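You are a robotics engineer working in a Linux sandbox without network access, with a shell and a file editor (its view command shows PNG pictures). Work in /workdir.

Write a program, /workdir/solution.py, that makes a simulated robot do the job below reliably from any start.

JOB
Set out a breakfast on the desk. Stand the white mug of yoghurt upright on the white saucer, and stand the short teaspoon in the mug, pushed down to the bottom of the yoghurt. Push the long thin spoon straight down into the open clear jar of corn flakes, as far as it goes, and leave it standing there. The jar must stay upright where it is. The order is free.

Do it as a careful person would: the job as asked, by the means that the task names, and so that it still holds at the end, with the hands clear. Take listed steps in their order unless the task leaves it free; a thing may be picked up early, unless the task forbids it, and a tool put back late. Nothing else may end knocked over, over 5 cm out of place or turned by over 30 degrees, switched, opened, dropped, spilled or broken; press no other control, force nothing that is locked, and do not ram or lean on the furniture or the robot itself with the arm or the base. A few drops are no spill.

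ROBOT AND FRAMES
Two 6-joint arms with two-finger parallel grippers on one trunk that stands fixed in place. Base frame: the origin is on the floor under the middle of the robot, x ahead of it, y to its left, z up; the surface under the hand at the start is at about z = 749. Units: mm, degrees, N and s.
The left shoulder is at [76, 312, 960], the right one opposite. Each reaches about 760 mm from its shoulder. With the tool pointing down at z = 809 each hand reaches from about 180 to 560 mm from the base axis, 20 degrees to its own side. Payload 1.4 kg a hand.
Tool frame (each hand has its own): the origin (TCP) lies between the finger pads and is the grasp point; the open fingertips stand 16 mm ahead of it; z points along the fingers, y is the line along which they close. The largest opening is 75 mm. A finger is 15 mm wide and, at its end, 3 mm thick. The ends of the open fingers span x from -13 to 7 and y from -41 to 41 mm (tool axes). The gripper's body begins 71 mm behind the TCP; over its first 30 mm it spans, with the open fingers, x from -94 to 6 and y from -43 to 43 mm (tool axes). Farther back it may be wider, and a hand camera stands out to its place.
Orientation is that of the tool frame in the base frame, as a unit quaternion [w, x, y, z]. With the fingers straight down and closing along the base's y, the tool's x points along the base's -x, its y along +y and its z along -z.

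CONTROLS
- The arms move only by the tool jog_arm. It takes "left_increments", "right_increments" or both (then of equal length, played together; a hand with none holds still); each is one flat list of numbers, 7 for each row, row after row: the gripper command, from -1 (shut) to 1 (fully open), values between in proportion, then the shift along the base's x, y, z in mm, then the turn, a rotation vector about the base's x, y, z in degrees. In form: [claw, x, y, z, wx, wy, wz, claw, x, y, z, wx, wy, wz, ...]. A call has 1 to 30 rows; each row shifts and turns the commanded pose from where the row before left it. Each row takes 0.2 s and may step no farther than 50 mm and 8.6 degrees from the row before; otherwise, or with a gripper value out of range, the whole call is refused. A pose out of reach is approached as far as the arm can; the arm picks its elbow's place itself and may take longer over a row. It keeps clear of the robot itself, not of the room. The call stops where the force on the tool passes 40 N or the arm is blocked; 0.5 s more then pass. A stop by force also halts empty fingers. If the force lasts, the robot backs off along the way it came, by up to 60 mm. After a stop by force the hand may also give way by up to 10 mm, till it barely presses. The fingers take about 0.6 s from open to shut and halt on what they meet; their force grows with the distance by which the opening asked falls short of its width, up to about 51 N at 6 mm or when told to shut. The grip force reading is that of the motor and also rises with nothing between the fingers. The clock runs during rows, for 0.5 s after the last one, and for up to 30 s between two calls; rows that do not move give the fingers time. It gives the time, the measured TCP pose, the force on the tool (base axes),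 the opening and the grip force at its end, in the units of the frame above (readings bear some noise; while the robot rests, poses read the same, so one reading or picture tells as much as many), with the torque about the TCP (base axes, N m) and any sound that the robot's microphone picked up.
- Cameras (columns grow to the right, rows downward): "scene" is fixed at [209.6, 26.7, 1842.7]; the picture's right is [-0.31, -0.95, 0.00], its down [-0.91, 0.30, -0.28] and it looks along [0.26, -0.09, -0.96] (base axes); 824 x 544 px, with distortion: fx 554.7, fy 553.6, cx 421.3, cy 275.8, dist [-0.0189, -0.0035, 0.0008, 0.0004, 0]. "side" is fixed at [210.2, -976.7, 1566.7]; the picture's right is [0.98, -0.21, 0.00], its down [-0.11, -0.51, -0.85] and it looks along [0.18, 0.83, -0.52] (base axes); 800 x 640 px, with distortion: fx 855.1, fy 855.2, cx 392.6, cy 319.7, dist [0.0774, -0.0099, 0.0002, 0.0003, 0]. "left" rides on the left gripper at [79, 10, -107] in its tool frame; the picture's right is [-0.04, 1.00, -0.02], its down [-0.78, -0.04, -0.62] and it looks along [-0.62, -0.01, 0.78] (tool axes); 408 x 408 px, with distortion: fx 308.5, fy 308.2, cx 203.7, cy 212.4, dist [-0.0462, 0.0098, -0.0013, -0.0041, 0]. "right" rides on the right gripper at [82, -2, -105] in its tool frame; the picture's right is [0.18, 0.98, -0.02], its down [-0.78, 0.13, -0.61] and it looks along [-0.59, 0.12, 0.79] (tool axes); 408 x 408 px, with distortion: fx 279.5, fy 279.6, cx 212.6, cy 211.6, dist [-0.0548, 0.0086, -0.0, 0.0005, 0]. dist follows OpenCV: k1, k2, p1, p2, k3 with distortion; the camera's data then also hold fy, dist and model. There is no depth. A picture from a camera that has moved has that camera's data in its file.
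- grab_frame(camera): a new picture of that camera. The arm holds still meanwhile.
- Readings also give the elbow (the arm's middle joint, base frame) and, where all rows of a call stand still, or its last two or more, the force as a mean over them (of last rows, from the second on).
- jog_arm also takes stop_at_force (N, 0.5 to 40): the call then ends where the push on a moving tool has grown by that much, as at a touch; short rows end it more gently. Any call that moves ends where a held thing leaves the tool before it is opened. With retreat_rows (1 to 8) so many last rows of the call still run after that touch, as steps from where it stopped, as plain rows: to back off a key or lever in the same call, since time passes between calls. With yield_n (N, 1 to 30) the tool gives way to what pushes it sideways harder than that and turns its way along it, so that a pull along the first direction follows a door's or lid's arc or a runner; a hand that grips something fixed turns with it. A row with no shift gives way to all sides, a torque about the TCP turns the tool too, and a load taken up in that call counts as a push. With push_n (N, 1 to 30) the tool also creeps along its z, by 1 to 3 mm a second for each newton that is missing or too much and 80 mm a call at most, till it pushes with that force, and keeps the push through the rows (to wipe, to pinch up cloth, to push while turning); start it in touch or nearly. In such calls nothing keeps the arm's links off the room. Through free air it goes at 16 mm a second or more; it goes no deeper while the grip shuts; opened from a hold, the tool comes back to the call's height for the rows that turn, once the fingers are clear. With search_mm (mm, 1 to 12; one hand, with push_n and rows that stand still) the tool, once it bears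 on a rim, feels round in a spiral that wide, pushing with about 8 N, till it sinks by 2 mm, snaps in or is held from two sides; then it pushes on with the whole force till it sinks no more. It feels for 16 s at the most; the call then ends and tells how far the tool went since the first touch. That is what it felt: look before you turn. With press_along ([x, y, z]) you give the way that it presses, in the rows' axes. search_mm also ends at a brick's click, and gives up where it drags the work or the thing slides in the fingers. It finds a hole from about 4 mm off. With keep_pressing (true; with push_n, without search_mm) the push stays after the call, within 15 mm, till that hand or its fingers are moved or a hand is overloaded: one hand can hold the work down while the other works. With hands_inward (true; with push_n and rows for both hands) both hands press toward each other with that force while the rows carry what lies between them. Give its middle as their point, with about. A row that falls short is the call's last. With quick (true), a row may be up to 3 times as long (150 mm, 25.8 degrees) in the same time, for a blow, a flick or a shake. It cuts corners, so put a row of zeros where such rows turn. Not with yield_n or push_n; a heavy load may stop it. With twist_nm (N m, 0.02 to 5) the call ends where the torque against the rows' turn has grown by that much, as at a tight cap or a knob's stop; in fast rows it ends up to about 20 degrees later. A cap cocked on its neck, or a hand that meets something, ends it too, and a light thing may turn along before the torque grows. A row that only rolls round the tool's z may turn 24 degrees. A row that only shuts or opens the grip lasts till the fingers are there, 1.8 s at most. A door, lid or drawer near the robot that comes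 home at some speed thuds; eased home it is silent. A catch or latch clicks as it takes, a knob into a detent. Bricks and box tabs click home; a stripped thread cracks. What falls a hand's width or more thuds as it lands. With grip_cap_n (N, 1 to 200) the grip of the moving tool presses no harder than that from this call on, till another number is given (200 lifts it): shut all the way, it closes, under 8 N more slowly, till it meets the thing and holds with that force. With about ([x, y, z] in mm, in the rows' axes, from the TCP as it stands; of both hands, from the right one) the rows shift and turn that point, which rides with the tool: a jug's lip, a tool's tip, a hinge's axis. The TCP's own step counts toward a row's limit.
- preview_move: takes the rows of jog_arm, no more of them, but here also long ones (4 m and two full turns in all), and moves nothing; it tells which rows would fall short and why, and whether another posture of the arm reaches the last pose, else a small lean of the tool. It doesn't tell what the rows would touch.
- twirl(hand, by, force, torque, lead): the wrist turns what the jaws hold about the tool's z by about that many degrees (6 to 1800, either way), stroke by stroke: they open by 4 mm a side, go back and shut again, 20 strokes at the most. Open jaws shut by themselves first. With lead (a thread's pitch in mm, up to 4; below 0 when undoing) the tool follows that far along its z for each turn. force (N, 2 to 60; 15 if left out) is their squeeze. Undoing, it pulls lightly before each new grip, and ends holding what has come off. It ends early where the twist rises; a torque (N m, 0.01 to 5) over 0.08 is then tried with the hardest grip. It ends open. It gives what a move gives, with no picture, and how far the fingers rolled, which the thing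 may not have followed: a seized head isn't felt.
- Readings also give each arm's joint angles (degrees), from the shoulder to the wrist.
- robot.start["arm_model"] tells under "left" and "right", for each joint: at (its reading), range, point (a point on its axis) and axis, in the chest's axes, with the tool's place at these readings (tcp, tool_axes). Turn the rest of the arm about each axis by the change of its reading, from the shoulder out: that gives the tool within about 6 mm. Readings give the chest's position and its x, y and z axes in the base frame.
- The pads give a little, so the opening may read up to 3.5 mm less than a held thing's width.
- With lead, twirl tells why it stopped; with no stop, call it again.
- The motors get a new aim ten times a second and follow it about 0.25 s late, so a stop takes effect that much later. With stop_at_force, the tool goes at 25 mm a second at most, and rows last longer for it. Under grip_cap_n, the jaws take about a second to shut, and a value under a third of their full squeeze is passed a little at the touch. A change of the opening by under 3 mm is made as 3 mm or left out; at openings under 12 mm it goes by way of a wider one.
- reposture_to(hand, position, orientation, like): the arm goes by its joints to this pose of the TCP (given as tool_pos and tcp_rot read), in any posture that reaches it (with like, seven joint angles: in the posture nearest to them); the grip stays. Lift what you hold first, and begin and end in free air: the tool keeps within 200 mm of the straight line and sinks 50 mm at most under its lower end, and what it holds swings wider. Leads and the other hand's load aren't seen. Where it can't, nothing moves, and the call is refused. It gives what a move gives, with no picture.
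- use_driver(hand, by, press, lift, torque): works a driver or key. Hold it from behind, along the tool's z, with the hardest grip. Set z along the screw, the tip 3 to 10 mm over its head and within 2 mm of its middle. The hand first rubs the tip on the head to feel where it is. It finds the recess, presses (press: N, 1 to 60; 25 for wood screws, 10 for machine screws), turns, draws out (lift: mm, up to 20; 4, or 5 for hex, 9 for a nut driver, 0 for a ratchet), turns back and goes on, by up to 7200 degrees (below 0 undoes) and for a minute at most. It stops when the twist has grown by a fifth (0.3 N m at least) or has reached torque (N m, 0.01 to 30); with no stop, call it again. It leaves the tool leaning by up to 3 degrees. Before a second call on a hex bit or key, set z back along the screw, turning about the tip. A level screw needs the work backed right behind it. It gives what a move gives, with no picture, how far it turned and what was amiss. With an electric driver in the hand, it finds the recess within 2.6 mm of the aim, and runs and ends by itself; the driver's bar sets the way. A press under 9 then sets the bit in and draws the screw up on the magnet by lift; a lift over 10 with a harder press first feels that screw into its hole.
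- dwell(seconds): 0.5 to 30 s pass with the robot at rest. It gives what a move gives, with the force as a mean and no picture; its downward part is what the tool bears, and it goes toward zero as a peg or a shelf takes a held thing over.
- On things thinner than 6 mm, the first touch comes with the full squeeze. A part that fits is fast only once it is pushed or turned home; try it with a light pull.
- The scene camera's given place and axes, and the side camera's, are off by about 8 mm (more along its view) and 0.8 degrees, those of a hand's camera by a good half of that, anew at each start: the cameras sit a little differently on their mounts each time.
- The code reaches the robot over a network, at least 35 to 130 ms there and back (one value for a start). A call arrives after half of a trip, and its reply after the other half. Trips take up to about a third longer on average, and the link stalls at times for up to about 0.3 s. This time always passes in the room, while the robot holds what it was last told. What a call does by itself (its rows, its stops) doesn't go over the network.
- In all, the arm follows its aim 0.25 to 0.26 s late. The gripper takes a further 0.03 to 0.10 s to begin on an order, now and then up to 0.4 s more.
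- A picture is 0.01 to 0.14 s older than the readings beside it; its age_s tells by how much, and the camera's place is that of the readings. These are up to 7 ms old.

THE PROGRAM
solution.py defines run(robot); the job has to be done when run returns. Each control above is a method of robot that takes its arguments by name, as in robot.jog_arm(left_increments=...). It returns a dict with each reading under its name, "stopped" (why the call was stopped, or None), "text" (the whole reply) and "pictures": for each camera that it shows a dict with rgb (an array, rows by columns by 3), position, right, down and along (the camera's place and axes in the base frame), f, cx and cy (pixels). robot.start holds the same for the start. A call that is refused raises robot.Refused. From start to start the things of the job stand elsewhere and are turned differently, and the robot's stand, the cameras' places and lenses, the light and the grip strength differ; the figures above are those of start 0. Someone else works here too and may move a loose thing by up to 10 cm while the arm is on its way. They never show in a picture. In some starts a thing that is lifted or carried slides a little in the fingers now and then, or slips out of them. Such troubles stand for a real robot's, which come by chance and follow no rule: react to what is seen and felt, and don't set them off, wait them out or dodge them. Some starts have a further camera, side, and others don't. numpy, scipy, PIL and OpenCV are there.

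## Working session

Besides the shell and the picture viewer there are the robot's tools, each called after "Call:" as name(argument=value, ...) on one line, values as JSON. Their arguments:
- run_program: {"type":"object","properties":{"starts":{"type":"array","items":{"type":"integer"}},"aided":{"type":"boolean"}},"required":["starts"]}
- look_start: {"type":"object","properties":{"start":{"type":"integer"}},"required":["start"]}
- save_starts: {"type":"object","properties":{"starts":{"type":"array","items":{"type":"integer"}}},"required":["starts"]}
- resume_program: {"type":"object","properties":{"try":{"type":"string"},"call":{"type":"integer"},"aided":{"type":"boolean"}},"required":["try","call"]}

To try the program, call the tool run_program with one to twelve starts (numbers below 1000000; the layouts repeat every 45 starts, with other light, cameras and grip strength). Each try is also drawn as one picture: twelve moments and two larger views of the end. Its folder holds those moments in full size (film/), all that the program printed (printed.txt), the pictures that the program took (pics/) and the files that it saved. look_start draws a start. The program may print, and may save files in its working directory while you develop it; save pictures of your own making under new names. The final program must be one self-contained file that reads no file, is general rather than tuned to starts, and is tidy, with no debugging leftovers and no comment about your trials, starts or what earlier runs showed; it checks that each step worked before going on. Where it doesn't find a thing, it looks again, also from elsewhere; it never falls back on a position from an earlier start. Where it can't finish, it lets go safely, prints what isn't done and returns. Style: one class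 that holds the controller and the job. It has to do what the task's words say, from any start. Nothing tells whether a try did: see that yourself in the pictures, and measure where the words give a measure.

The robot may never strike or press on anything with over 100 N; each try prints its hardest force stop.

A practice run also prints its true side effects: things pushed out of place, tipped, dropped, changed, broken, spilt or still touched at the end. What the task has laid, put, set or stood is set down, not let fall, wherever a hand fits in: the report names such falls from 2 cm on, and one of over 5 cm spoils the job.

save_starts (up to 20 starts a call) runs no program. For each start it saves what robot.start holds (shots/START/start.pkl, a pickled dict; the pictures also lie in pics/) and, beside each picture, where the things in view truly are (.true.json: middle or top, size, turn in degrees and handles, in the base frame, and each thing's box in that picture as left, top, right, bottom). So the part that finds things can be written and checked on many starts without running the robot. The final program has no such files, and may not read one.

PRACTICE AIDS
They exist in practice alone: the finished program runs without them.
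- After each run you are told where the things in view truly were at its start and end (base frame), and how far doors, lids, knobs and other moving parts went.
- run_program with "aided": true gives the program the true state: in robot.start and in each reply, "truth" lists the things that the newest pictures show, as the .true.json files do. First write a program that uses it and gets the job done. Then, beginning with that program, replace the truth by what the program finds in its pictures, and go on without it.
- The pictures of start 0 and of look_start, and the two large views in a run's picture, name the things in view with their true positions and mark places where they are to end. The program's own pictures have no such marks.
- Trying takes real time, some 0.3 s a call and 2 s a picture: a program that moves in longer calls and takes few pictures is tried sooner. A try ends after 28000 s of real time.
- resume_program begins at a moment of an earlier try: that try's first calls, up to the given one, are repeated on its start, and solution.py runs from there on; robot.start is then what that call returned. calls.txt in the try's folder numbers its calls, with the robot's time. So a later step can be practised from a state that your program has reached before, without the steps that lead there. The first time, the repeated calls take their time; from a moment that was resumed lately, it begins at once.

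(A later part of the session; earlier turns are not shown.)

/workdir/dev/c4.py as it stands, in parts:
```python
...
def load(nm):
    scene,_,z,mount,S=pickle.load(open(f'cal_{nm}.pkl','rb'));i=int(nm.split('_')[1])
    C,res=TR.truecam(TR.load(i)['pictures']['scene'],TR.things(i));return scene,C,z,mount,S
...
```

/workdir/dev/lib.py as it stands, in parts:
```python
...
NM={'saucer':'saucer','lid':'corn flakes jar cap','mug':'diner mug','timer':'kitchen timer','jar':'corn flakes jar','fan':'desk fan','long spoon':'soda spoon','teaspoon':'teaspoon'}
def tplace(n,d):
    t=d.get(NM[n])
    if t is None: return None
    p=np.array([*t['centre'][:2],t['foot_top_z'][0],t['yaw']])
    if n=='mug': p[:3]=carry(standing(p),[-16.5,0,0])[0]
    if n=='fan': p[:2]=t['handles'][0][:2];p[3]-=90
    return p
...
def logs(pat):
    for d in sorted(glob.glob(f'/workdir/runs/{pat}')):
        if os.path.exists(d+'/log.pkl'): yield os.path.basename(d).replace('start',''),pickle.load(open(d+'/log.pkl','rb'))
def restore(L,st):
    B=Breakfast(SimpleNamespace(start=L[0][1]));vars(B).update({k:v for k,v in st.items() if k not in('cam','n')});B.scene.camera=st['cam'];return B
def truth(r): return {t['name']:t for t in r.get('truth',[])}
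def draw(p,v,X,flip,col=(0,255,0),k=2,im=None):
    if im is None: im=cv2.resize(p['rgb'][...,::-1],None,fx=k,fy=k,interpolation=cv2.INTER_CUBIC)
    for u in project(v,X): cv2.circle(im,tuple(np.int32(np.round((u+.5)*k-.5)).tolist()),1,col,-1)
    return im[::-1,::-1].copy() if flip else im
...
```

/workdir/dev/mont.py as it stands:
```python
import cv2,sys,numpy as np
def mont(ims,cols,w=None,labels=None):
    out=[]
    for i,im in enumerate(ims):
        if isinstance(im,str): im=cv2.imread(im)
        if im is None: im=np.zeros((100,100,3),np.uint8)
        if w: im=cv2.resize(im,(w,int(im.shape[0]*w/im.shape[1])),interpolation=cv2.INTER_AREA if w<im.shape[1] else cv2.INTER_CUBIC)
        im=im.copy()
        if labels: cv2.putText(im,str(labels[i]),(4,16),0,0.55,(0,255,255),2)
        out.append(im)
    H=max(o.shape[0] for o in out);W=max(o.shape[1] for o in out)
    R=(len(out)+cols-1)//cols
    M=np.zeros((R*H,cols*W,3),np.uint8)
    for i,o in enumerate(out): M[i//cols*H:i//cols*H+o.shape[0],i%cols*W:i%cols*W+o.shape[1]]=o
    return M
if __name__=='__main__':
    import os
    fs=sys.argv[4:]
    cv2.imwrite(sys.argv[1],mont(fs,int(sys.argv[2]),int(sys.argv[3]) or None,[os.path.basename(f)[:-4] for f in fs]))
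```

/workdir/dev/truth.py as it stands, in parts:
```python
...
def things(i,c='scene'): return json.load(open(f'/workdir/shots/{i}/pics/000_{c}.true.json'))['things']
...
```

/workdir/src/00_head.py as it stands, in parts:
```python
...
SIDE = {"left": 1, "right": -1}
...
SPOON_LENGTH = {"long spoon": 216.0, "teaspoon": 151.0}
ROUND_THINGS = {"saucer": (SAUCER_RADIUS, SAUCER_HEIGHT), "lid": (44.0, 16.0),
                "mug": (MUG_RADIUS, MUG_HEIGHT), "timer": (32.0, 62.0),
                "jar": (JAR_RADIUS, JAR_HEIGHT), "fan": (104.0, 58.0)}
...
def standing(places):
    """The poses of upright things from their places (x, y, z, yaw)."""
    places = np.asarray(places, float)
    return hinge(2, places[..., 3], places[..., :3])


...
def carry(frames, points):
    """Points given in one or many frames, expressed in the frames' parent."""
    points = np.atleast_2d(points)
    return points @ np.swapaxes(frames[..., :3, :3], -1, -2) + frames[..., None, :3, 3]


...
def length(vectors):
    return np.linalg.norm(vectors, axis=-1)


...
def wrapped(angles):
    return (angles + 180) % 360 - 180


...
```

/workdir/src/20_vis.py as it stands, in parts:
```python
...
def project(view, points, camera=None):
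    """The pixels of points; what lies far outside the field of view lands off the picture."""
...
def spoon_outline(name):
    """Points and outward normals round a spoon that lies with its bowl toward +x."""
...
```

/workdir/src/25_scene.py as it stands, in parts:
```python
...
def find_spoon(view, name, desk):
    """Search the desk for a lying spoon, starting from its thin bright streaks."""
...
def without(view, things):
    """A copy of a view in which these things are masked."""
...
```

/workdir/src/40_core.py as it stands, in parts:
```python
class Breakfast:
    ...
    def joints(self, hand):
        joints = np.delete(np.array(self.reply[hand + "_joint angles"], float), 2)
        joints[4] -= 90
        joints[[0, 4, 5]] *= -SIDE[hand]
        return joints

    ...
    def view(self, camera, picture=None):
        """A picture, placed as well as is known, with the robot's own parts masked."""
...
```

```bash
cd /workdir; sed -n '421,$p' src/40_core.py; cat dev/tail.py
```

```text
        self.view(hand)
        if not self.slide(hand, tool, 10) and self.above(hand, tool) > 25:
            self.slide(hand, tool, rise, 120)
            raise RuntimeError(f"the {name} meets something on its way down")
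        self.slide(hand, tool, -25, 20 if name == "mug" else 10)
        if host and name in SPOON_LENGTH:
            self.note("touch", self.above(hand, tool))
            self.bear(hand, -PLUNGE_FORCE)
        self.note("bottom", self.above(hand, tool))
        self.bear(hand, 0)
        self.settle(hand, shifted(tool, self.above(hand, tool) * UP), 2.5)
        self.view(hand)
        self.release(max(rise, HOVER))

    def release(self, rise):
        """Open the hand if the thing is still in it, and draw the fingers up and away."""
        plan, self.held = self.held, None
        tool = self.tool(plan.hand)
        frame = tool @ inverse(plan.hold)
        self.things[plan.name] = np.r_[frame[:2, 3], self.height, bearing(frame[:2, 0])]
        if self.width(plan.hand) > 1.5:
            self.grip(plan.hand, OPENING)
        self.slide(plan.hand, tool, rise)

    def put_back(self):
        """Free the hand after a step has gone wrong."""
        plan = self.held
        if self.width(plan.hand) > 1.5:
            try:
                self.set_down(plan.origin[None], min(plan.rise, HOVER))
            except RuntimeError:
                if self.held and self.width(plan.hand) > 1.5:
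                    self.slide(plan.hand, self.tool(plan.hand), -400, 30)
        if self.held:
            self.release(HOVER)

    def look(self, views=()):
        """Fold the arms away, map the desk anew and see what is done."""
        for hand in SIDE:
            if hand not in self.parked:
                self.park(hand)
        self.survey([self.view("scene"), *views])
        self.done -= set(SPOON_LENGTH) & set(self.things)
        if {"mug", "saucer"} <= set(self.things):
            offset = length((self.things["mug"] - self.things["saucer"])[:2])
            self.note("mug off saucer", offset)
            seated = offset < WELL_PLAY * (2 if "teaspoon" in self.done else 1)
            self.done = self.done | {"mug"} if seated else self.done - {"mug"}

    def advance(self, name):
        """Take the next step that brings a thing toward its goal."""
        needed = {name, GOALS[name]}
        if needed - set(self.things):
            self.look([view for hand in SIDE for view in self.calibrate(hand)])
        for missing in needed - set(self.things):
            self.setbacks[name] += 5
            raise RuntimeError(f"the {missing} is nowhere to be seen")
        plan = max(self.plans(name), key=lambda one: one.worth)
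        self.note("plan", name, plan.hand, plan.final, plan.worth, plan.take[:3, 2], plan.take[:3, 3])
        if plan.worth < (-90 if self.setbacks[name] else -10):
            self.setbacks[name] += 2
            raise RuntimeError(f"no hand has room to bring the {name} to the {GOALS[name]}")
        if plan.hand not in self.calibrated:
            self.calibrate(plan.hand)
            return
        self.failed.append(plan)
        self.pick(plan)
        self.set_down(plan.frames, plan.rise, GOALS[name] if plan.final else None)
        self.failed.clear()
        if plan.final:
            self.done.add(name)

    def next_thing(self):
        """What to work on: the teaspoon waits for the mug, and what keeps failing waits a while."""
        todo = [name for name in GOALS
                if name not in self.done and self.setbacks[name] < MOST_SETBACKS]
        ready = [name for name in todo if GOALS[name] not in todo]
        return min(ready, key=lambda name: self.setbacks[name] // 3, default=None)

    def note(self, *words):
        pass

    def run(self):
        self.survey(self.first_views[:1])
        for rounds_left in range(MOST_ROUNDS, 0, -1):
            name = None
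            try:
                if self.held:
                    self.put_back()
                self.look()
                name = self.next_thing()
                if name is None or rounds_left <= 3:
                    break
                self.advance(name)
            except (RuntimeError, self.robot.Refused) as trouble:
                self.note("TROUBLE", trouble)
                self.setbacks[name] += 1
                print(f"Taking a new look: {trouble}")
        for name in GOALS:
            if name not in self.done:
                print(f"Not done: the {name} has not been brought to the {GOALS[name]}.")

import pickle,time,traceback
from copy import deepcopy
def run(robot):
    np.set_printoptions(precision=1,suppress=True,linewidth=200);f=open('log.txt','w',buffering=1);LOG=[('start',robot.start,None)];JOG=[]
    NM={'saucer':'saucer','lid':'corn flakes jar cap','mug':'diner mug','timer':'kitchen timer','jar':'corn flakes jar','fan':'desk fan','long spoon':'soda spoon','teaspoon':'teaspoon'}
    class Proxy:
        start=robot.start;Refused=robot.Refused;n=0;truth={}
        def jog_arm(s,**k):
            s.n+=1;r=robot.jog_arm(**k);h=list(k)[0].split('_')[0]
            JOG.append((s.n,h,B.aim[h].copy(),len(k[h+'_increments'])//7,{a:b for a,b in r.items() if a.startswith(h)},B.held and B.held.name));return r
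        def grab_frame(s,camera):
            s.n+=1;r=robot.grab_frame(camera=camera)
            s.truth={t['name']:t for t in r.get('truth',[])}
            LOG.append((camera,r,deepcopy({k:v for k,v in vars(B).items() if k in('reply','arm','mount','height','desk','things','held','done','opening','calibrated')}|{'cam':B.scene.camera,'n':s.n})))
            if B.held and NM[B.held.name] in s.truth:
                t=s.truth[NM[B.held.name]];F=B.tool(B.held.hand)@inverse(B.held.hold)
                B.note('  truth',camera,t['centre'],t['yaw'],t['tilt'],t['foot_top_z'],'model',carry(F,[16.5,0,47] if B.held.name=='mug' else [0,0,2.5])[0],F[:3,0]*100)
            return r
    class Dev(Breakfast):
        def note(s,*w): print(f'[{P.n} {s.reply["time"]:.0f}s]',*[round(float(x),2) if isinstance(x,(float,np.floating)) else x for x in w],file=f)
        def survey(s,*a):
            t0=time.time();super().survey(*a);o=[]
            for n,p in s.things.items():
                t=P.truth.get(NM[n])
                if t is None: o.append(f'{n}@{p}');continue
                c=np.array(t['handles'][0][:2] if n=='fan' else t['centre'][:2])
                if n=='mug': c=c-16.5*ring(1,0,t['yaw'],t['yaw'],1)[0,:2]
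                o.append(f'{n}{p[:2]-c}')
            s.note('survey %.1fs z %.1f'%(time.time()-t0,s.height),*o)
    P=Proxy();B=Dev(P)
    import io,contextlib
    try:
        with contextlib.redirect_stdout(f): B.run()
    except Exception: B.note(traceback.format_exc());print('CRASH')
    pickle.dump(LOG,open('log.pkl','wb'));pickle.dump(JOG,open('jog.pkl','wb'))
```

```bash
cd /workdir; cat src/27_reg.py src/30_plan.py
```

```text
def desk_grid(desk, step):
    xs, ys = (np.arange(-half + 6, half - 5, step) for half in DESK_HALF)
    return carry(standing(desk), lattice(xs, ys, [0])).reshape(len(xs), len(ys), 3)


def bare_wood(view):
    """A picture's brightness where it shows bare desk top; NaN elsewhere."""
    pale, yellow = view.channels[..., PALE], view.channels[..., YELLOW]
    wood = (pale < -0.17) & (pale > -1.0) & (yellow < 1.0) & (view.hidden == 0)
    wood = cv2.erode(wood.astype(np.uint8), np.ones((5, 5)))
    return np.where(wood > 0, view.channels[..., LIGHT], np.float32(np.nan))


def desk_pattern(view, wood, grid, camera):
    """The mottling of the desk top at a grid's points, and where the picture shows it."""
    light = sample(wood, project(view, grid, camera))
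    rays = camera[:3, 3] - grid
    shown = np.float32(np.isfinite(light) & (rays[..., 2] > 0.33 * length(rays)))
    light = np.nan_to_num(light) * shown
    step = length(grid[0, 1] - grid[0, 0])
    fine, broad = (cv2.GaussianBlur(light, (0, 0), blur / step)
                   / (cv2.GaussianBlur(shown, (0, 0), blur / step) + 1e-4) for blur in (1.8, 8))
    return np.clip((fine - broad) * shown, -0.15, 0.15), shown


def rough_camera(view, scene, desk):
    """The camera pose near the expected one that best lays its pattern over the scene's."""
    step, reach = 4, 10
    grid, wood, found = desk_grid(desk, step), bare_wood(view), []
    known = np.pad(desk_pattern(scene, bare_wood(scene), grid, scene.camera)[0], reach)
    for turn in lattice([-3, 0, 3], [-3, 0, 3], np.linspace(-7.5, 7.5, 7)):
        camera = pose(turn, view.camera[:3, 3]) @ shifted(view.camera, -view.camera[:3, 3])
        pattern = desk_pattern(view, wood, grid, camera)[0]
        likeness = cv2.matchTemplate(known, pattern, cv2.TM_CCORR) / (length(pattern.ravel()) + 1e-6)
        shift = step * (np.array(np.unravel_index(likeness.argmax(), likeness.shape)) - reach)
        found.append((likeness.max(), shifted(camera, standing(desk)[:3, :2] @ shift)))
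    return max(found, key=lambda one: one[0])[1]


def patch_shifts(seen, known, reach):
    """Rows of (row, column, shift in rows, shift in columns) for the patches that match."""
    half, out = 13, []
    (pattern, shown), (reference, mapped) = seen, known
    reference = np.pad(reference, reach)
    for i, j in product(*(range(0, size - 2 * half, 10) for size in pattern.shape)):
        patch = np.s_[i:i + 2 * half + 1, j:j + 2 * half + 1]
        if (shown[patch] * mapped[patch]).mean() < 0.65:
            continue
        around = reference[i:i + 2 * (half + reach) + 1, j:j + 2 * (half + reach) + 1]
        likeness = cv2.matchTemplate(around, pattern[patch], cv2.TM_CCOEFF_NORMED)
        y, x = np.unravel_index(likeness.argmax(), likeness.shape)
        if likeness[y, x] > 0.6 and 0 < min(x, y) and max(x, y) < 2 * reach:
            fine = [(a - c) / (2 * a - 4 * b + 2 * c - 1e-9)
                    for a, b, c in (likeness[y - 1:y + 2, x], likeness[y, x - 1:x + 2])]
            out.append([i + half, j + half, y - reach + fine[0], x - reach + fine[1]])
    return np.reshape(out, (-1, 4))


def fit_camera(view, camera, points, pixels):
    """The camera pose that brings points onto their pixels, and which of them agree with it."""
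    def misfit(change):
        return (project(view, points, camera @ pose(change[:3], change[3:])) - pixels).ravel()

    fit = least_squares(misfit, np.zeros(6), loss="cauchy")
    return camera @ pose(fit.x[:3], fit.x[3:]), length(fit.fun.reshape(-1, 2)) < 1.5


def shared_spots(view, scene, desk):
    """Pixels of the same spots of the desk top in a hand picture and in the scene picture."""
    step, camera = 2, rough_camera(view, scene, desk)
    grid, wood = desk_grid(desk, step), bare_wood(view)
    known = desk_pattern(scene, bare_wood(scene), grid, scene.camera)
    for reach in (7, 4, 3):
        found = patch_shifts(desk_pattern(view, wood, grid, camera), known, reach)
        if len(found) < 14:
            return None
        points = grid[tuple(found[:, :2].astype(int).T)]
        pixels = project(view, points, camera)
        points = points + step * found[:, 2:] @ standing(desk)[:3, :2].T
        camera, agree = fit_camera(view, camera, points, pixels)
    return (pixels[agree], project(scene, points[agree])) if agree.mean() > 0.7 else None


def on_level(view, pixels, height, camera):
    """The points at a given height that a camera sees at these pixels."""
    lens = np.vstack([np.c_[np.diag(view.focal), view.centre], UP])
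    flat = cv2.undistortPoints(pixels[:, None], lens, np.array(view.dist, float))[:, 0]
    rays = np.c_[flat, np.ones(len(flat))] @ camera[:3, :3].T
    return camera[:3, 3] + rays * (height - camera[2, 3]) / rays[:, 2:]


def adjust(scene, mounts, sightings):
    """The scene camera's pose, the desk's height and the arms that best explain the sightings."""
    doubt = np.r_[SCENE_DOUBT, ARM_DOUBT, ARM_DOUBT]

    def world(guess):
        errors = guess * doubt
        arms = dict(zip(SIDE, map(arm_model, SIDE, errors[7:].reshape(2, -1))))
        return scene.reported @ pose(errors[:3], errors[3:6]), DESK_HEIGHT + errors[6], arms

    def misfit(guess):
        camera, height, arms = world(guess)
        parts = [guess]
        for hand, joints, view, pixels, scene_pixels in sightings:
            points = on_level(scene, scene_pixels, height, camera)
            off = project(view, points, tool_pose(arms[hand], joints) @ mounts[hand]) - pixels
            parts.append(off.ravel() * np.sqrt(8 / (len(off) + 30)))
        return np.concatenate(parts)

    return world(least_squares(misfit, 0 * doubt).x)


def box(frame, low, high):
    low, high = np.array(low, float), np.array(high, float)
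    return inverse(frame @ pose(shift=(low + high) / 2)), (high - low) / 2


def drum(frame, radius, height):
    return inverse(frame @ pose(shift=height / 2 * UP)), np.array([radius, height / 2])


def ball(centre, radius):
    return pose(shift=-centre), np.array([radius])


def distance(solids, points):
    """How far points are from the nearest of some boxes, drums and balls; negative inside."""
    flat = np.float32(points.reshape(-1, 3).T)
    nearest = np.full(flat.shape[1], 999, np.float32)
    for into, half in solids:
        local = np.float32(into[:3, :3]) @ flat + np.float32(into[:3, 3:])
        round_axes = 4 - len(half)
        extent = np.vstack([np.sqrt((local[:round_axes] ** 2).sum(0)), abs(local[round_axes:])])
        beyond = extent - np.float32(half)[:, None]
        gap = np.sqrt((np.maximum(beyond, 0) ** 2).sum(0)) + np.minimum(beyond.max(0), 0)
        nearest = np.minimum(nearest, gap)
    return nearest.reshape(points.shape[:-1])


def room_solids(desk):
    """The desk, the wall and its cupboard, the filing cabinet and the robot's stand."""
    frame, (deep, wide) = standing(desk), DESK_HALF
    return {"desk": [box(frame, (-deep, -wide, -500), (deep, wide, 0))],
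            "room": [box(frame, (deep + 5, -2000, -500), (2000, 2000, 2000)),
                     box(frame, (deep - 170, -2000, 530), (2000, 2000, 2000)),
                     box(frame, (-deep - 70, -2000, -500), (deep, -wide - 10, 270)),
                     box(np.eye(4), (-300, -430, 0), (165, 430, 860)),
                     drum(pose(shift=(-100, 0, 0)), 60, 2000)]}


def thing_solids(name, place):
    frame = standing(place)
    if name in SPOON_LENGTH:
        half = SPOON_LENGTH[name] / 2
        return {name: [box(frame, (-half, -8, -9), (half, 8, 3))]}
    solids = {name: [drum(frame, *ROUND_THINGS[name])]}
    if name == "fan":
        solids[name] += [drum(frame, 60, FAN_HUB), ball(place[:3] + FAN_HUB * UP, FAN_RADIUS)]
    if name == "mug":
        solids["mug handle"] = [box(frame, (MUG_RADIUS, -6, 15), (72, 6, 80))]
    return solids


def thing_balls(name):
    """Balls that fill a thing that is carried, in its own frame."""
    if name in SPOON_LENGTH:
        half = SPOON_LENGTH[name] / 2
        return chain((6 - half, 0, 2, 7), (half - 12, 0, 2, 16), 9)
    body = [np.c_[ring(23, z, -180, 135, 8), np.full(8, 18)] for z in (15, 47, 79)]
    return np.vstack(body + [chain((55, 0, 32, 17), (55, 0, 64, 17), 2)])


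def clearance(arm, joints, tips, solids, touching=()):
    """The room that an arm has in each posture; its tips may touch the solids named."""
    room = 5 * joint_room(joints) + 5
    possible = room > -60
    links, body, tips = arm_balls(arm, joints[possible], tips)
    outer, inner = np.concatenate([body[:, 9:], tips[:, ::3]], 1)[:, :, None], links[:, None, :15]
    gaps = [room[possible],
            (length(outer[..., :3] - inner[..., :3]) - outer[..., 3] - inner[..., 3]).min((1, 2)) + 18]
    bare = np.concatenate([links[:, 2:], body], 1)
    whole = np.concatenate([bare, tips], 1)
    for name, parts in solids.items():
        balls = bare if name in touching else whole
        gap = (distance(parts, balls[..., :3]) - balls[..., 3]).min(1)
        gaps.append(gap + 10 * (name in touching))
    room[possible] = np.min(gaps, 0)
    return room


def spoon_grasps(name):
    """Pinches of a lying spoon's handle. A skewed pinch turns the spoon into line as it shuts,
    unless a slanting edge of a finger rides over the handle."""
    half = SPOON_LENGTH[name] / 2
    for lean, flip, along, skew in product(
            (-41, -33, -24, -12, 0, 10, 20, 28, 35, 42), (0, 180),
            np.arange(14, 2 * half - 50, 16), (-40, -28, -16, 0, 16, 28, 40)):
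        tool = hinge(1, -lean) @ hinge(0, 180) @ hinge(2, flip)
        corners = carry(tool, FINGER_CORNERS)
        lowest = (corners @ [0.01, 0, 1]).argmin()
        hold = shifted(tool, (along - half, 0, 0) - corners[lowest])
        middle = carry(hold, FINGER_CORNERS).mean(0)
        cost = 0.15 * abs(lean - 10) + abs(skew) * ((1.0, 0.4)[lowest] if lean else 0.25)
        yield (hinge(2, skew, middle) @ shifted(hold, -middle), hold, cost + 2 * (along < 20),
               999 * bool(skew))


def mug_grasps():
    """Pinches of the mug's wall at the rim; a flat hand reaches far, but the mug sags in it."""
    for (lean, depth), side, turn in product(RIM_DEPTHS.items(), (-1, 1), range(0, 360, 10)):
        tool = hinge(1, 180 - lean)
        front, lowest = carry(tool, FINGER_CORNERS)
        slope = np.tan(np.radians(lean))
        ahead, behind = min(front[0] - lowest[0], depth / max(slope, 0.1)), depth * slope
        corner = [(behind - ahead) / 2, side * (MUG_RADIUS - 5), MUG_HEIGHT - depth]
        tool = hinge(2, turn) @ shifted(tool, corner - lowest)
        yield tool, tool, (lean / 20) ** 2, 18 * (lean > 45)


def grasps(name):
    """Tool poses in a thing's frame before and after the fingers shut, the cost of each grasp,
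    and what it costs more to bring the thing all the way to its goal with it."""
    return map(np.array, zip(*(mug_grasps() if name == "mug" else spoon_grasps(name))))


def worth(rooms, costs):
    values = rooms - costs - 2 * np.maximum(TIGHT_ROOM - rooms, 0)
    return np.where(rooms > LEAST_ROOM, values, -999.0)


def alike(holds, hold):
    return abs(holds - hold)[:, :3, :3].max((1, 2)) < 0.3


def best_few(holds, values):
    """The indices of some good grasps that are unlike each other."""
    for _ in range(7):
        best = values.argmax()
        if values[best] > -90:
            yield best
        values = np.where(alike(holds, holds[best]), -999, values)


def polyline(corners, scale):
    """Points along straight legs, about a tenth of the scale apart."""
    legs = [chain(a, b, int(10 * abs((b - a) / scale).max()) + 2)[1:]
            for a, b in zip(corners, corners[1:])]
    return np.vstack([corners[0], *legs])


def way_out(point, clearance, scale, margin):
    """Short steps from a tight spot toward more room."""
    random, steps = np.random.default_rng(0), [point]
    while len(steps) < 25 and clearance(steps[-1][None])[0] < margin:
        ways = random.normal(size=(80, len(point)))
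        tries = np.vstack([steps[-1], steps[-1] + 0.07 * scale * ways / length(ways)[:, None]])
        steps.append(tries[clearance(tries).argmax()])
    return steps


def route(start, goal, clearance, scale, margin):
    """A path that keeps a margin except near its ends, or None: two random trees, grown to meet."""
    def reach(first, last):
        leg = polyline([first, last], scale)
        clear = np.cumprod(clearance(leg) >= margin).sum()
        return last if clear == len(leg) else leg[int(0.7 * clear)]

    out, back = (way_out(end, clearance, scale, margin + 2) for end in (start, goal))
    if clearance(np.array([out[-1], back[-1]])).min() < margin:
        return None
    random, trees, target = np.random.default_rng(1), ([out[-1:]], [back[-1:]]), back[-1]
    for turn in range(500):
        for tree in trees[::(-1) ** turn]:
            path = tree[length((np.array([path[-1] for path in tree]) - target) / scale).argmin()]
            target = reach(path[-1], target)
            tree.append(path + [target])
        if trees[0][-1][-1] is trees[1][-1][-1]:
            break
        target = start + random.uniform() * (goal - start)
        target = target + scale * min(0.4 + turn / 40, 1.8) * random.normal(size=len(start))
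    else:
        return None
    path = polyline(trees[0][-1] + trees[1][-1][::-1], scale)
    for _ in range(40 * bool(turn)):
        first, last = np.sort(random.integers(len(path), size=2))
        leg = polyline(path[[first, last]], scale)
        if clearance(leg).min() >= margin:
            path = np.vstack([path[:first], leg, path[last + 1:]])
    return np.vstack([out, path, back[::-1]])
```

```bash
cd /workdir/dev; cat lib.py show.py brief.py; cat lg.sh; python3 brief.py 20:54 | cut -c1-260 | head -80; ls ..; ls ../tries 2>/dev/null | tail
```

```text
import sys,time,pickle,glob,os
sys.path.insert(0,'/workdir/dev')
import truth as TR
from mont import mont
for f in sorted(glob.glob('/workdir/src/*.py')): exec(compile(open(f).read(),f,'exec'))
cv2.setNumThreads(1)
np.set_printoptions(precision=1,suppress=True,linewidth=170)
NM={'saucer':'saucer','lid':'corn flakes jar cap','mug':'diner mug','timer':'kitchen timer','jar':'corn flakes jar','fan':'desk fan','long spoon':'soda spoon','teaspoon':'teaspoon'}
def tplace(n,d):
    t=d.get(NM[n])
    if t is None: return None
    p=np.array([*t['centre'][:2],t['foot_top_z'][0],t['yaw']])
    if n=='mug': p[:3]=carry(standing(p),[-16.5,0,0])[0]
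    if n=='fan': p[:2]=t['handles'][0][:2];p[3]-=90
    return p
def tworld(i):
    d=TR.allthings(i);F=TR.deskframe(d)
    return np.r_[carry(F,[97,0,0])[0],bearing(F[:2,0])],{n:tplace(n,d) for n in NM if NM[n] in d}
def logs(pat):
    for d in sorted(glob.glob(f'/workdir/runs/{pat}')):
        if os.path.exists(d+'/log.pkl'): yield os.path.basename(d).replace('start',''),pickle.load(open(d+'/log.pkl','rb'))
def restore(L,st):
    B=Breakfast(SimpleNamespace(start=L[0][1]));vars(B).update({k:v for k,v in st.items() if k not in('cam','n')});B.scene.camera=st['cam'];return B
def truth(r): return {t['name']:t for t in r.get('truth',[])}
def draw(p,v,X,flip,col=(0,255,0),k=2,im=None):
    if im is None: im=cv2.resize(p['rgb'][...,::-1],None,fx=k,fy=k,interpolation=cv2.INTER_CUBIC)
    for u in project(v,X): cv2.circle(im,tuple(np.int32(np.round((u+.5)*k-.5)).tolist()),1,col,-1)
    return im[::-1,::-1].copy() if flip else im
def svload(f):
    p,C,hid,desk,T=pickle.load(open(f,'rb'));v=make_view(p);v.camera=C;v.hidden=hid;return p,v,desk,T
from lib import *
# show.py run cols width call...
d=glob.glob(f'/workdir/runs/{int(sys.argv[1]):03d}_*')
d=[x for x in d if len(d)==1 or x.endswith('start'+os.environ.get('S',''))][0]
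L=pickle.load(open(d+'/log.pkl','rb'));W=int(sys.argv[3]);ims=[];lab=[]
by={st['n']:(k,r,st) for k,r,st in L[1:]}
for a in sys.argv[4:]:
    n,*name=a.split(':');n=str(min(by,key=lambda m:abs(m-int(n)-.1)));k,r,st=by[int(n)];p=r['pictures'][k];im=p['rgb'][...,::-1].copy()
    if k in SIDE: im=im[::-1,::-1]
    elif name:
        v=make_view(p);nm={'long':'long spoon'}.get(name[0],name[0]);R=int(name[1]) if len(name)>1 else 100 if k=='scene' else 150
        X=np.array(st['reply'][nm+'_tool_pos'])-50*UP if nm in SIDE else st['things'][nm][:3]+100*UP
        u=project(v,X).astype(int)+400;im=np.pad(im,((400,400),(400,400),(0,0)))[u[1]-R:u[1]+R,u[0]-R:u[0]+R]
    ims.append(im);lab.append(n+' '+k)
cv2.imwrite('/workdir/dev/m1.png',mont(ims,int(sys.argv[2]),W,lab))
import sys,re,glob
for a in [b for a in sys.argv[1:] for b in ([a] if ':' in a else [a+':'+d.split('start')[1] for d in sorted(glob.glob(f'/workdir/runs/{int(a):03d}_start*'))])]:
    run,st,*rng=a.split(':');lo,hi=(map(int,rng) if rng else (0,9999))
    out=[];n=0
    for l in open(glob.glob(f'/workdir/runs/{int(run):03d}_start{st}')[0]+'/log.txt'):
        m=re.match(r'\[(\d+) \d+s\] +(.*)',l)
        if not m:
            if not l.startswith('Taking') and lo<=n<=hi and l.strip() and '^^' not in l: out.append('\n'+l.strip()[:110])
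            continue
        n,t=int(m[1]),re.sub(r' +',' ',m[2]).replace('[ ','[').replace(' ]',']').replace('.0,',',').replace('.0]',']')
        if not lo<=n<=hi: continue
        w=t.replace('long spoon','long').split()
        if w[0]=='plan': out.append(f'\n{n} {w[1][:3]} {w[2][0].upper()}{"" if w[3]=="True" else "~"}{float(w[4]):.0f} z{w[7][1:-1]} '+(w[8][1:]+'/'+w[10].rstrip(']') if w[1]!='mug' else ''))
        elif w[0] in('down','shut','bottom','touch'): out.append(f'{w[0]}={float(w[1]):.1f}')
        elif w[0]=='truth' and w[1]!='scene': out.append(f't{w[6]}')
        elif w[0]=='close': out.append(f'cl{w[-2]}')
        elif w[0]=='TROUBLE': out.append(f'!{n} '+re.sub(r'stopped in row \d+ \(\w+ hand\): the ','',t[8:]).replace('; the commanded pose is now the measured one','')[:60])
        elif w[0] not in('step','survey','confirm','truth','mug'): out.append(t[:80])
        elif w[0]=='mug' and float(w[-1])<60: out.append('off'+w[-1])
    print('==',a,' '.join(out))
awk -F'[][ ]' -v a=$3 -v b=$4 '$2>=a && $2<=b' /workdir/runs/$(printf %03d $1)_start$2/log.txt | grep -v "survey\|^Taking" | sed 's/  */ /g; s/\[ /[/g' | cut -c1-${5:-150}
== 20:54 
3 lon R~-0 z0.8 -57.3/16.7 
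23 lon R~4 z0.8 -57.3/16.7 cl0.98 down=0.1 shut=10.6 t0 t1 bottom=-0.5 t1 
62 lon R28 z1. -84./18. cl0.99 down=-0.3 shut=11.0 t0 t93 touch=-4.0 bottom=-4.3 t93 
121 lon L-999 z0.8 -91.8/16.7 !121 no hand has room to bring the long spoon to the jar 
122 mug R26 z0.8  cl0.52 down=-1.4 shut=5.3 t0 t1 bottom=-1.8 t0 off2.03 
168 tea R28 z1. -51.5/18. cl0.98 down=1.7 shut=10.6 t0 t90 touch=-2.2 bottom=-2.2 t89 off2.08 off2.12 !262 the long spoon is nowhere to be seen off2.1 off1.89 !304 the teaspoon is nowhere to be seen off1.99 off2.04 
347 tea R~-19 z1. 25.6/16. cl0.06 !352 the teaspoon is no longer where it was off2.05 off1.98 
397 tea R~9 z0.8 21.3/17.2 cl0.1 !402 the teaspoon is no longer where it was off2.13 off2.13 !445 the teaspoon is nowhere to be seen off2.31 off2.12 !488 the long spoon is nowhere to be seen off2.0 
489 tea L-999 z0.8 -59.3/16.7 !489 no hand has room to bring the teaspoon to the mug off2.47 
Not done: the long spoon has not been brought to the jar. 
Not done: the teaspoon has not been brought to the mug.
dev
pics
runs
shots
solution.py
src
start0
```

```bash
cd /workdir/dev; export OMP_NUM_THREADS=1 OPENBLAS_NUM_THREADS=1; cat > t54.py <<'E'
from lib import *
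L=pickle.load(open('/workdir/runs/020_start54/log.pkl','rb'))
ims=[];lab=[]
for k,r,st in L[1:]:
    if k=='scene' and st['n'] in (121,122,168):
        B=restore(L,st);B.reply=st['reply'];p=r['pictures']['scene'];v=B.view('scene',p)
        oth={n:q for n,q in B.things.items() if n in ROUND_THINGS}
        T=truth(r);tp=tplace('teaspoon',T)
        if tp is not None: oth['teaspoon']=tp
        w=without(v,oth);f=find_spoon(w,'long spoon',B.desk);print(st['n'],vars(f))
        im=draw(p,v,carry(standing(f.place),spoon_outline('long spoon')[0]),False,k=3)
        cs,_=cv2.findContours(cv2.resize(w.hidden,None,fx=3,fy=3),cv2.RETR_LIST,1);cv2.drawContours(im,cs,-1,(0,0,255),1)
        u=(project(v,f.place[:3])*3).astype(int)+300;im=np.pad(im,((300,300),(300,300),(0,0)))[u[1]-250:u[1]+250,u[0]-250:u[0]+250]
        ims.append(im);lab.append(str(st['n']))
cv2.imwrite('m1.png',mont(ims,3,500,lab))
E
python3 t54.py
```

```text
121 {'place': array([726. , -87.9, 747.3,  99.8]), 'score': np.float64(0.12994735953245956), 'seen': np.float64(0.6976744186046512), 'fit': np.float64(0.32064929658355534), 'unbroken': np.float64(0.5)}
122 {'place': array([747. , 249.6, 747.3,  57.7]), 'score': np.float64(0.16248880770541255), 'seen': np.float64(0.4186046511627907), 'fit': np.float64(0.75907394982188), 'unbroken': np.float64(0.9444444444444444)}
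168 {'place': array([747.2, 249.9, 747.3,  57.6]), 'score': np.float64(0.15419208172742807), 'seen': np.float64(0.3953488372093023), 'fit': np.float64(0.7408255498280405), 'unbroken': np.float64(0.8823529411764706)}
```

View /workdir/dev/m1.png

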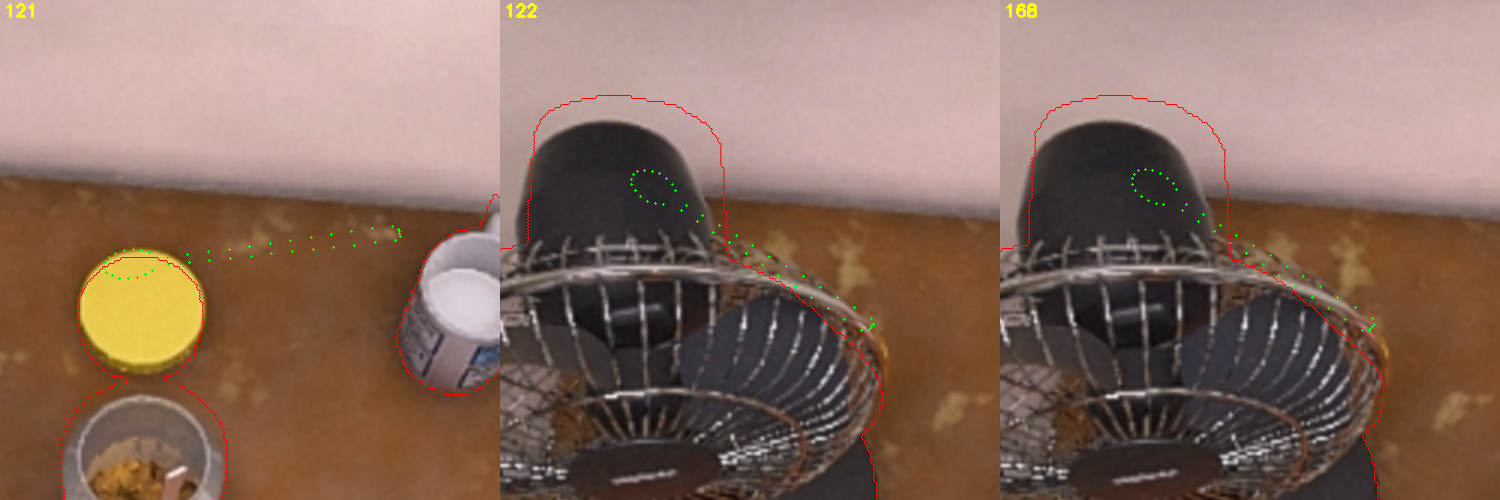

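```bash
cd /workdir/dev; export OMP_NUM_THREADS=1 OPENBLAS_NUM_THREADS=1; cat s8.py; cat > u1.py <<'E'
from lib import *
out=[]
for nm,L in logs(sys.argv[1]):
    TT={};last=-9
    for k,r,st in L[1:]:
        TT.update(truth(r))
        if st['held'] or st['desk'] is None: continue
        if k in SIDE and (k not in st['calibrated']): 
            # use next calibrated state
            nx=[s for _,_,s in L[1:] if s['n']>st['n'] and k in s['calibrated']]
            if not nx: continue
            st={**st,**{a:nx[min(1,len(nx)-1)][a] for a in('arm','mount','height','cam','calibrated','desk','things')}}
        elif k=='scene' and not st['calibrated']: continue
        B=restore(L,st);p=r['pictures'][k];v=B.view(k,p)
        if k=='scene' and min(B.joints(h)[1] for h in SIDE)>-25 or k=='scene' and max(B.joints(h)[1] for h in SIDE)>-25: continue
        oth={n:q for n,q in B.things.items() if n in ROUND_THINGS}
        if 'mug' not in oth: continue
        if k=='scene':
            t=tplace('mug',TT);oth['mug']=np.r_[t[:2],t[2:]]
        for n in SPOON_LENGTH:
            o=dict(oth);m,=set(SPOON_LENGTH)-{n}
            if NM[m] in TT and TT[NM[m]]['tilt']<30 and (n=='teaspoon' or n in B.done): o[m]=tplace(m,TT)
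            f=find_spoon(without(v,o),n,B.desk);t=tplace(n,TT)
            ok=t is not None and TT[NM[n]]['tilt']<30 and length((f.place-t)[:2])<15 and abs(wrapped(f.place[3]-t[3]))<15
            out.append((nm,st['n'],k,n,ok,f.seen,f.fit,f.unbroken,f.score,f.place))
pickle.dump(out,open(f'u1_{sys.argv[2]}.pkl','wb'))
E
(timeout 560 python3 u1.py '018*' a &  timeout 560 python3 u1.py '020*' b; wait); ls -la u1_*
```

```text
from lib import *
def one(f):
    p,v,desk,T=svload(f);W={n:tplace(n,T) for n in NM if NM[n] in T and T[NM[n]]['tilt']<20};o=[]
    th={'fan':find_fan(v,desk)};E={}
    for n in [*ROUND_THINGS][:-1]+sorted(SPOON_LENGTH,key=lambda n:n not in W):
        x=find_thing(v,n,desk,th)
        if x is not None: th[n]=x
    for n in NM:
        if n in th and n in W:
            e=length((th[n]-W[n])[:2]);a=abs(wrapped(th[n][3]-W[n][3])) if n in GOALS else 0;E[n]=e
            if e>(5 if n not in('fan','timer') else 12) or a>12: o.append(f'{n} e{e:.0f} a{a:.0f}')
        elif n in th: o.append(f'{n} FALSE'+('?' if NM[n] not in T else ''))
        elif n in W:
            r=refine(v,n,W[n]);o.append(f'{n} MISS f{r.fit:.2f} s{r.seen:.1f}')
    return f[3:-4],o,E
from multiprocessing import Pool
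O=Pool(2).map(one,sorted(glob.glob('sv/'+(sys.argv[1] if len(sys.argv)>1 else '*')+'.pkl')))
for f,o,E in O:
    if o: print(f,'; '.join(o))
print(len(O),{n:np.percentile([E[n] for _,_,E in O if n in E] or [0],[50,90]).round(1).tolist() for n in NM})
-rw-r--r-- 1 agent agent 40123 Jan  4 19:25 u1_a.pkl
-rw-r--r-- 1 agent agent 66281 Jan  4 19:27 u1_b.pkl
```

```bash
cd /workdir/dev; cat > u2.py <<'E'
import pickle,numpy as np
O=sum([pickle.load(open(f'u1_{x}.pkl','rb')) for x in 'ab'],[])
for cam in('scene','hand'):
    S=[o for o in O if (o[2]=='scene')==(cam=='scene')]
    T=[o for o in S if o[4]];F=[o for o in S if not o[4]]
    print(cam,len(T),len(F))
    print(' true, weakest by score')
    for o in sorted(T,key=lambda o:o[8])[:(8 if cam=='scene' else 22)]: print('  ',o[:4],np.round(o[5:9],2))
    print(' false, accepted or near')
    for o in sorted([o for o in F if o[7]>0.8 and o[5]>.3],key=lambda o:-o[8])[:22]: print('  ',o[:4],np.round(o[5:9],2))
E
python3 u2.py
```

```text
scene 99 95
 true, weakest by score
   ('018_46', 75, 'scene', 'teaspoon') [1.   0.74 1.   0.25]
   ('018_46', 125, 'scene', 'teaspoon') [1.   0.75 1.   0.26]
   ('018_5', 149, 'scene', 'teaspoon') [1.   0.76 1.   0.26]
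   ('018_5', 188, 'scene', 'teaspoon') [1.   0.76 1.   0.26]
   ('018_5', 100, 'scene', 'teaspoon') [1.   0.76 1.   0.26]
   ('018_5', 195, 'scene', 'teaspoon') [1.   0.77 1.   0.26]
   ('018_5', 80, 'scene', 'teaspoon') [1.   0.76 1.   0.27]
   ('018_46', 24, 'scene', 'teaspoon') [1.   0.77 1.   0.27]
 false, accepted or near
   ('020_54', 355, 'scene', 'teaspoon') [0.65 0.64 0.86 0.22]
   ('020_54', 397, 'scene', 'teaspoon') [0.67 0.66 0.86 0.22]
   ('020_54', 404, 'scene', 'teaspoon') [0.65 0.62 0.82 0.22]
   ('020_54', 446, 'scene', 'teaspoon') [0.65 0.63 0.86 0.21]
   ('020_54', 490, 'scene', 'teaspoon') [0.7  0.64 0.83 0.21]
   ('020_54', 304, 'scene', 'teaspoon') [0.63 0.65 0.89 0.21]
   ('020_54', 347, 'scene', 'teaspoon') [0.65 0.65 0.89 0.21]
   ('020_54', 488, 'scene', 'teaspoon') [0.65 0.61 0.86 0.21]
   ('020_54', 489, 'scene', 'teaspoon') [0.65 0.61 0.86 0.21]
   ('020_54', 305, 'scene', 'teaspoon') [0.65 0.63 0.86 0.2 ]
   ('020_54', 397, 'scene', 'long spoon') [0.42 0.75 0.89 0.16]
   ('020_25', 346, 'scene', 'teaspoon') [0.53 0.55 0.87 0.16]
   ('020_54', 490, 'scene', 'long spoon') [0.4  0.74 1.   0.16]
   ('020_54', 488, 'scene', 'long spoon') [0.37 0.71 0.88 0.16]
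   ('020_54', 355, 'scene', 'long spoon') [0.42 0.74 1.   0.16]
   ('020_54', 404, 'scene', 'long spoon') [0.42 0.74 1.   0.16]
   ('020_54', 347, 'scene', 'long spoon') [0.4  0.72 0.94 0.16]
   ('020_54', 446, 'scene', 'long spoon') [0.35 0.71 0.87 0.16]
   ('020_54', 489, 'scene', 'long spoon') [0.35 0.71 0.87 0.16]
   ('020_54', 304, 'scene', 'long spoon') [0.4  0.71 0.94 0.15]
   ('020_54', 305, 'scene', 'long spoon') [0.4  0.73 1.   0.15]
   ('020_54', 262, 'scene', 'teaspoon') [0.47 0.56 0.85 0.14]
hand 102 382
 true, weakest by score
   ('020_23', 122, 'right', 'teaspoon') [0.37 0.93 1.   0.18]
   ('018_5', 98, 'right', 'teaspoon') [0.47 0.91 1.   0.22]
   ('020_25', 107, 'left', 'teaspoon') [0.67 0.59 0.62 0.22]
   ('020_54', 12, 'right', 'teaspoon') [0.51 0.91 1.   0.23]
   ('020_54', 29, 'right', 'long spoon') [0.42 0.97 1.   0.23]
   ('018_19', 141, 'right', 'teaspoon') [0.42 0.97 1.   0.23]
   ('018_46', 328, 'left', 'long spoon') [0.51 0.91 1.   0.25]
   ('020_25', 129, 'left', 'long spoon') [0.47 0.93 1.   0.26]
   ('020_25', 107, 'left', 'long spoon') [0.47 0.94 1.   0.26]
   ('020_58', 10, 'right', 'teaspoon') [0.51 0.73 0.77 0.27]
   ('020_58', 19, 'right', 'teaspoon') [1.   0.75 1.   0.27]
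   ('018_46', 215, 'left', 'long spoon') [0.4  1.   1.   0.28]
   ('020_54', 68, 'right', 'long spoon') [0.42 0.99 1.   0.28]
   ('018_46', 244, 'left', 'long spoon') [0.44 0.97 1.   0.28]
   ('020_25', 19, 'right', 'long spoon') [0.58 0.83 0.92 0.28]
   ('020_25', 22, 'right', 'long spoon') [0.58 0.84 0.96 0.29]
   ('020_58', 7, 'right', 'long spoon') [0.72 0.81 0.9  0.29]
   ('020_37', 31, 'right', 'long spoon') [0.47 0.99 1.   0.3 ]
   ('020_58', 29, 'right', 'long spoon') [0.42 0.98 1.   0.3 ]
   ('020_54', 6, 'right', 'long spoon') [0.67 0.86 0.97 0.3 ]
   ('018_19', 73, 'left', 'long spoon') [0.51 0.95 1.   0.31]
   ('020_54', 12, 'right', 'long spoon') [0.49 0.99 1.   0.31]
 false, accepted or near
   ('018_19', 9, 'left', 'long spoon') [1.   0.76 0.81 0.47]
   ('018_5', 19, 'left', 'teaspoon') [1.   0.82 0.95 0.37]
   ('018_3', 9, 'left', 'long spoon') [0.81 0.68 0.86 0.33]
   ('020_57', 239, 'right', 'long spoon') [0.72 0.64 0.81 0.3 ]
   ('020_25', 57, 'left', 'long spoon') [0.65 0.78 0.86 0.3 ]
   ('020_54', 172, 'right', 'long spoon') [0.42 0.99 1.   0.29]
   ('018_5', 30, 'left', 'long spoon') [0.56 0.96 1.   0.28]
   ('018_5', 30, 'left', 'teaspoon') [0.53 0.98 1.   0.28]
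   ('020_54', 472, 'right', 'teaspoon') [0.81 0.63 0.89 0.28]
   ('020_54', 472, 'right', 'long spoon') [0.74 0.6  0.84 0.27]
   ('018_3', 28, 'left', 'teaspoon') [0.44 0.7  0.84 0.26]
   ('018_46', 19, 'right', 'teaspoon') [0.72 0.75 0.87 0.26]
   ('020_57', 21, 'left', 'long spoon') [0.58 0.78 0.92 0.25]
   ('018_3', 172, 'right', 'teaspoon') [0.6  0.77 0.88 0.25]
   ('020_57', 15, 'left', 'long spoon') [0.58 0.85 1.   0.24]
   ('020_54', 417, 'left', 'long spoon') [0.86 0.59 0.86 0.23]
   ('018_5', 16, 'left', 'teaspoon') [0.3  0.98 1.   0.23]
   ('020_54', 369, 'left', 'teaspoon') [0.93 0.63 0.95 0.23]
   ('020_57', 63, 'left', 'teaspoon') [0.4  0.79 0.88 0.23]
   ('018_5', 193, 'left', 'teaspoon') [0.49 0.85 1.   0.21]
   ('020_54', 249, 'right', 'teaspoon') [0.35 0.76 0.87 0.21]
   ('018_46', 285, 'right', 'teaspoon') [1.   0.57 0.81 0.19]
```

```bash
cd /workdir/dev; export OMP_NUM_THREADS=1 OPENBLAS_NUM_THREADS=1; cat > u3.py <<'E'
from lib import *
O=sum([pickle.load(open(f'u1_{x}.pkl','rb')) for x in 'ab'],[])
want=[('020_54',355,'teaspoon'),('020_25',346,'teaspoon'),('018_19',9,'long spoon'),('018_5',19,'teaspoon'),('018_3',9,'long spoon'),('020_25',57,'long spoon'),('020_54',172,'long spoon'),('018_5',30,'long spoon'),('020_54',472,'teaspoon'),('020_54',369,'teaspoon'),('020_57',15,'long spoon'),('018_5',193,'teaspoon')]
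ims=[];lab=[]
for nm,n,name in want:
    o,=[o for o in O if (o[0],o[1],o[3])==(nm,n,name)]
    L=pickle.load(open(f'/workdir/runs/{nm.replace("_","_start")}/log.pkl','rb'))
    k,r,st=[x for x in L[1:] if x[2]['n']==n][0]
    if k in SIDE and k not in st['calibrated']:
        nx=[s for _,_,s in L[1:] if s['n']>st['n'] and k in s['calibrated']]
        st={**st,**{a:nx[min(1,len(nx)-1)][a] for a in('arm','mount','height','cam','calibrated','desk','things')}}
    B=restore(L,st);p=r['pictures'][k];v=B.view(k,p);K=3 if k=='scene' else 1
    w=without(v,{n:q for n,q in B.things.items() if n in ROUND_THINGS})
    im=draw(p,v,carry(standing(o[9]),spoon_outline(name)[0]),False,k=K)
    cs,_=cv2.findContours(cv2.resize(w.hidden,None,fx=K,fy=K),cv2.RETR_LIST,1);cv2.drawContours(im,cs,-1,(0,0,255),1)
    if k=='scene':
        u=(project(v,o[9][:3])*3).astype(int)+300;im=np.pad(im,((300,300),(300,300),(0,0)))[u[1]-250:u[1]+250,u[0]-250:u[0]+250]
    else: im=im[::-1,::-1].copy()
    ims.append(im);lab.append(f'{nm} {n} {name}')
cv2.imwrite('m1.png',mont(ims,4,390,lab))
E
python3 u3.py
```

```text
(no output)
```

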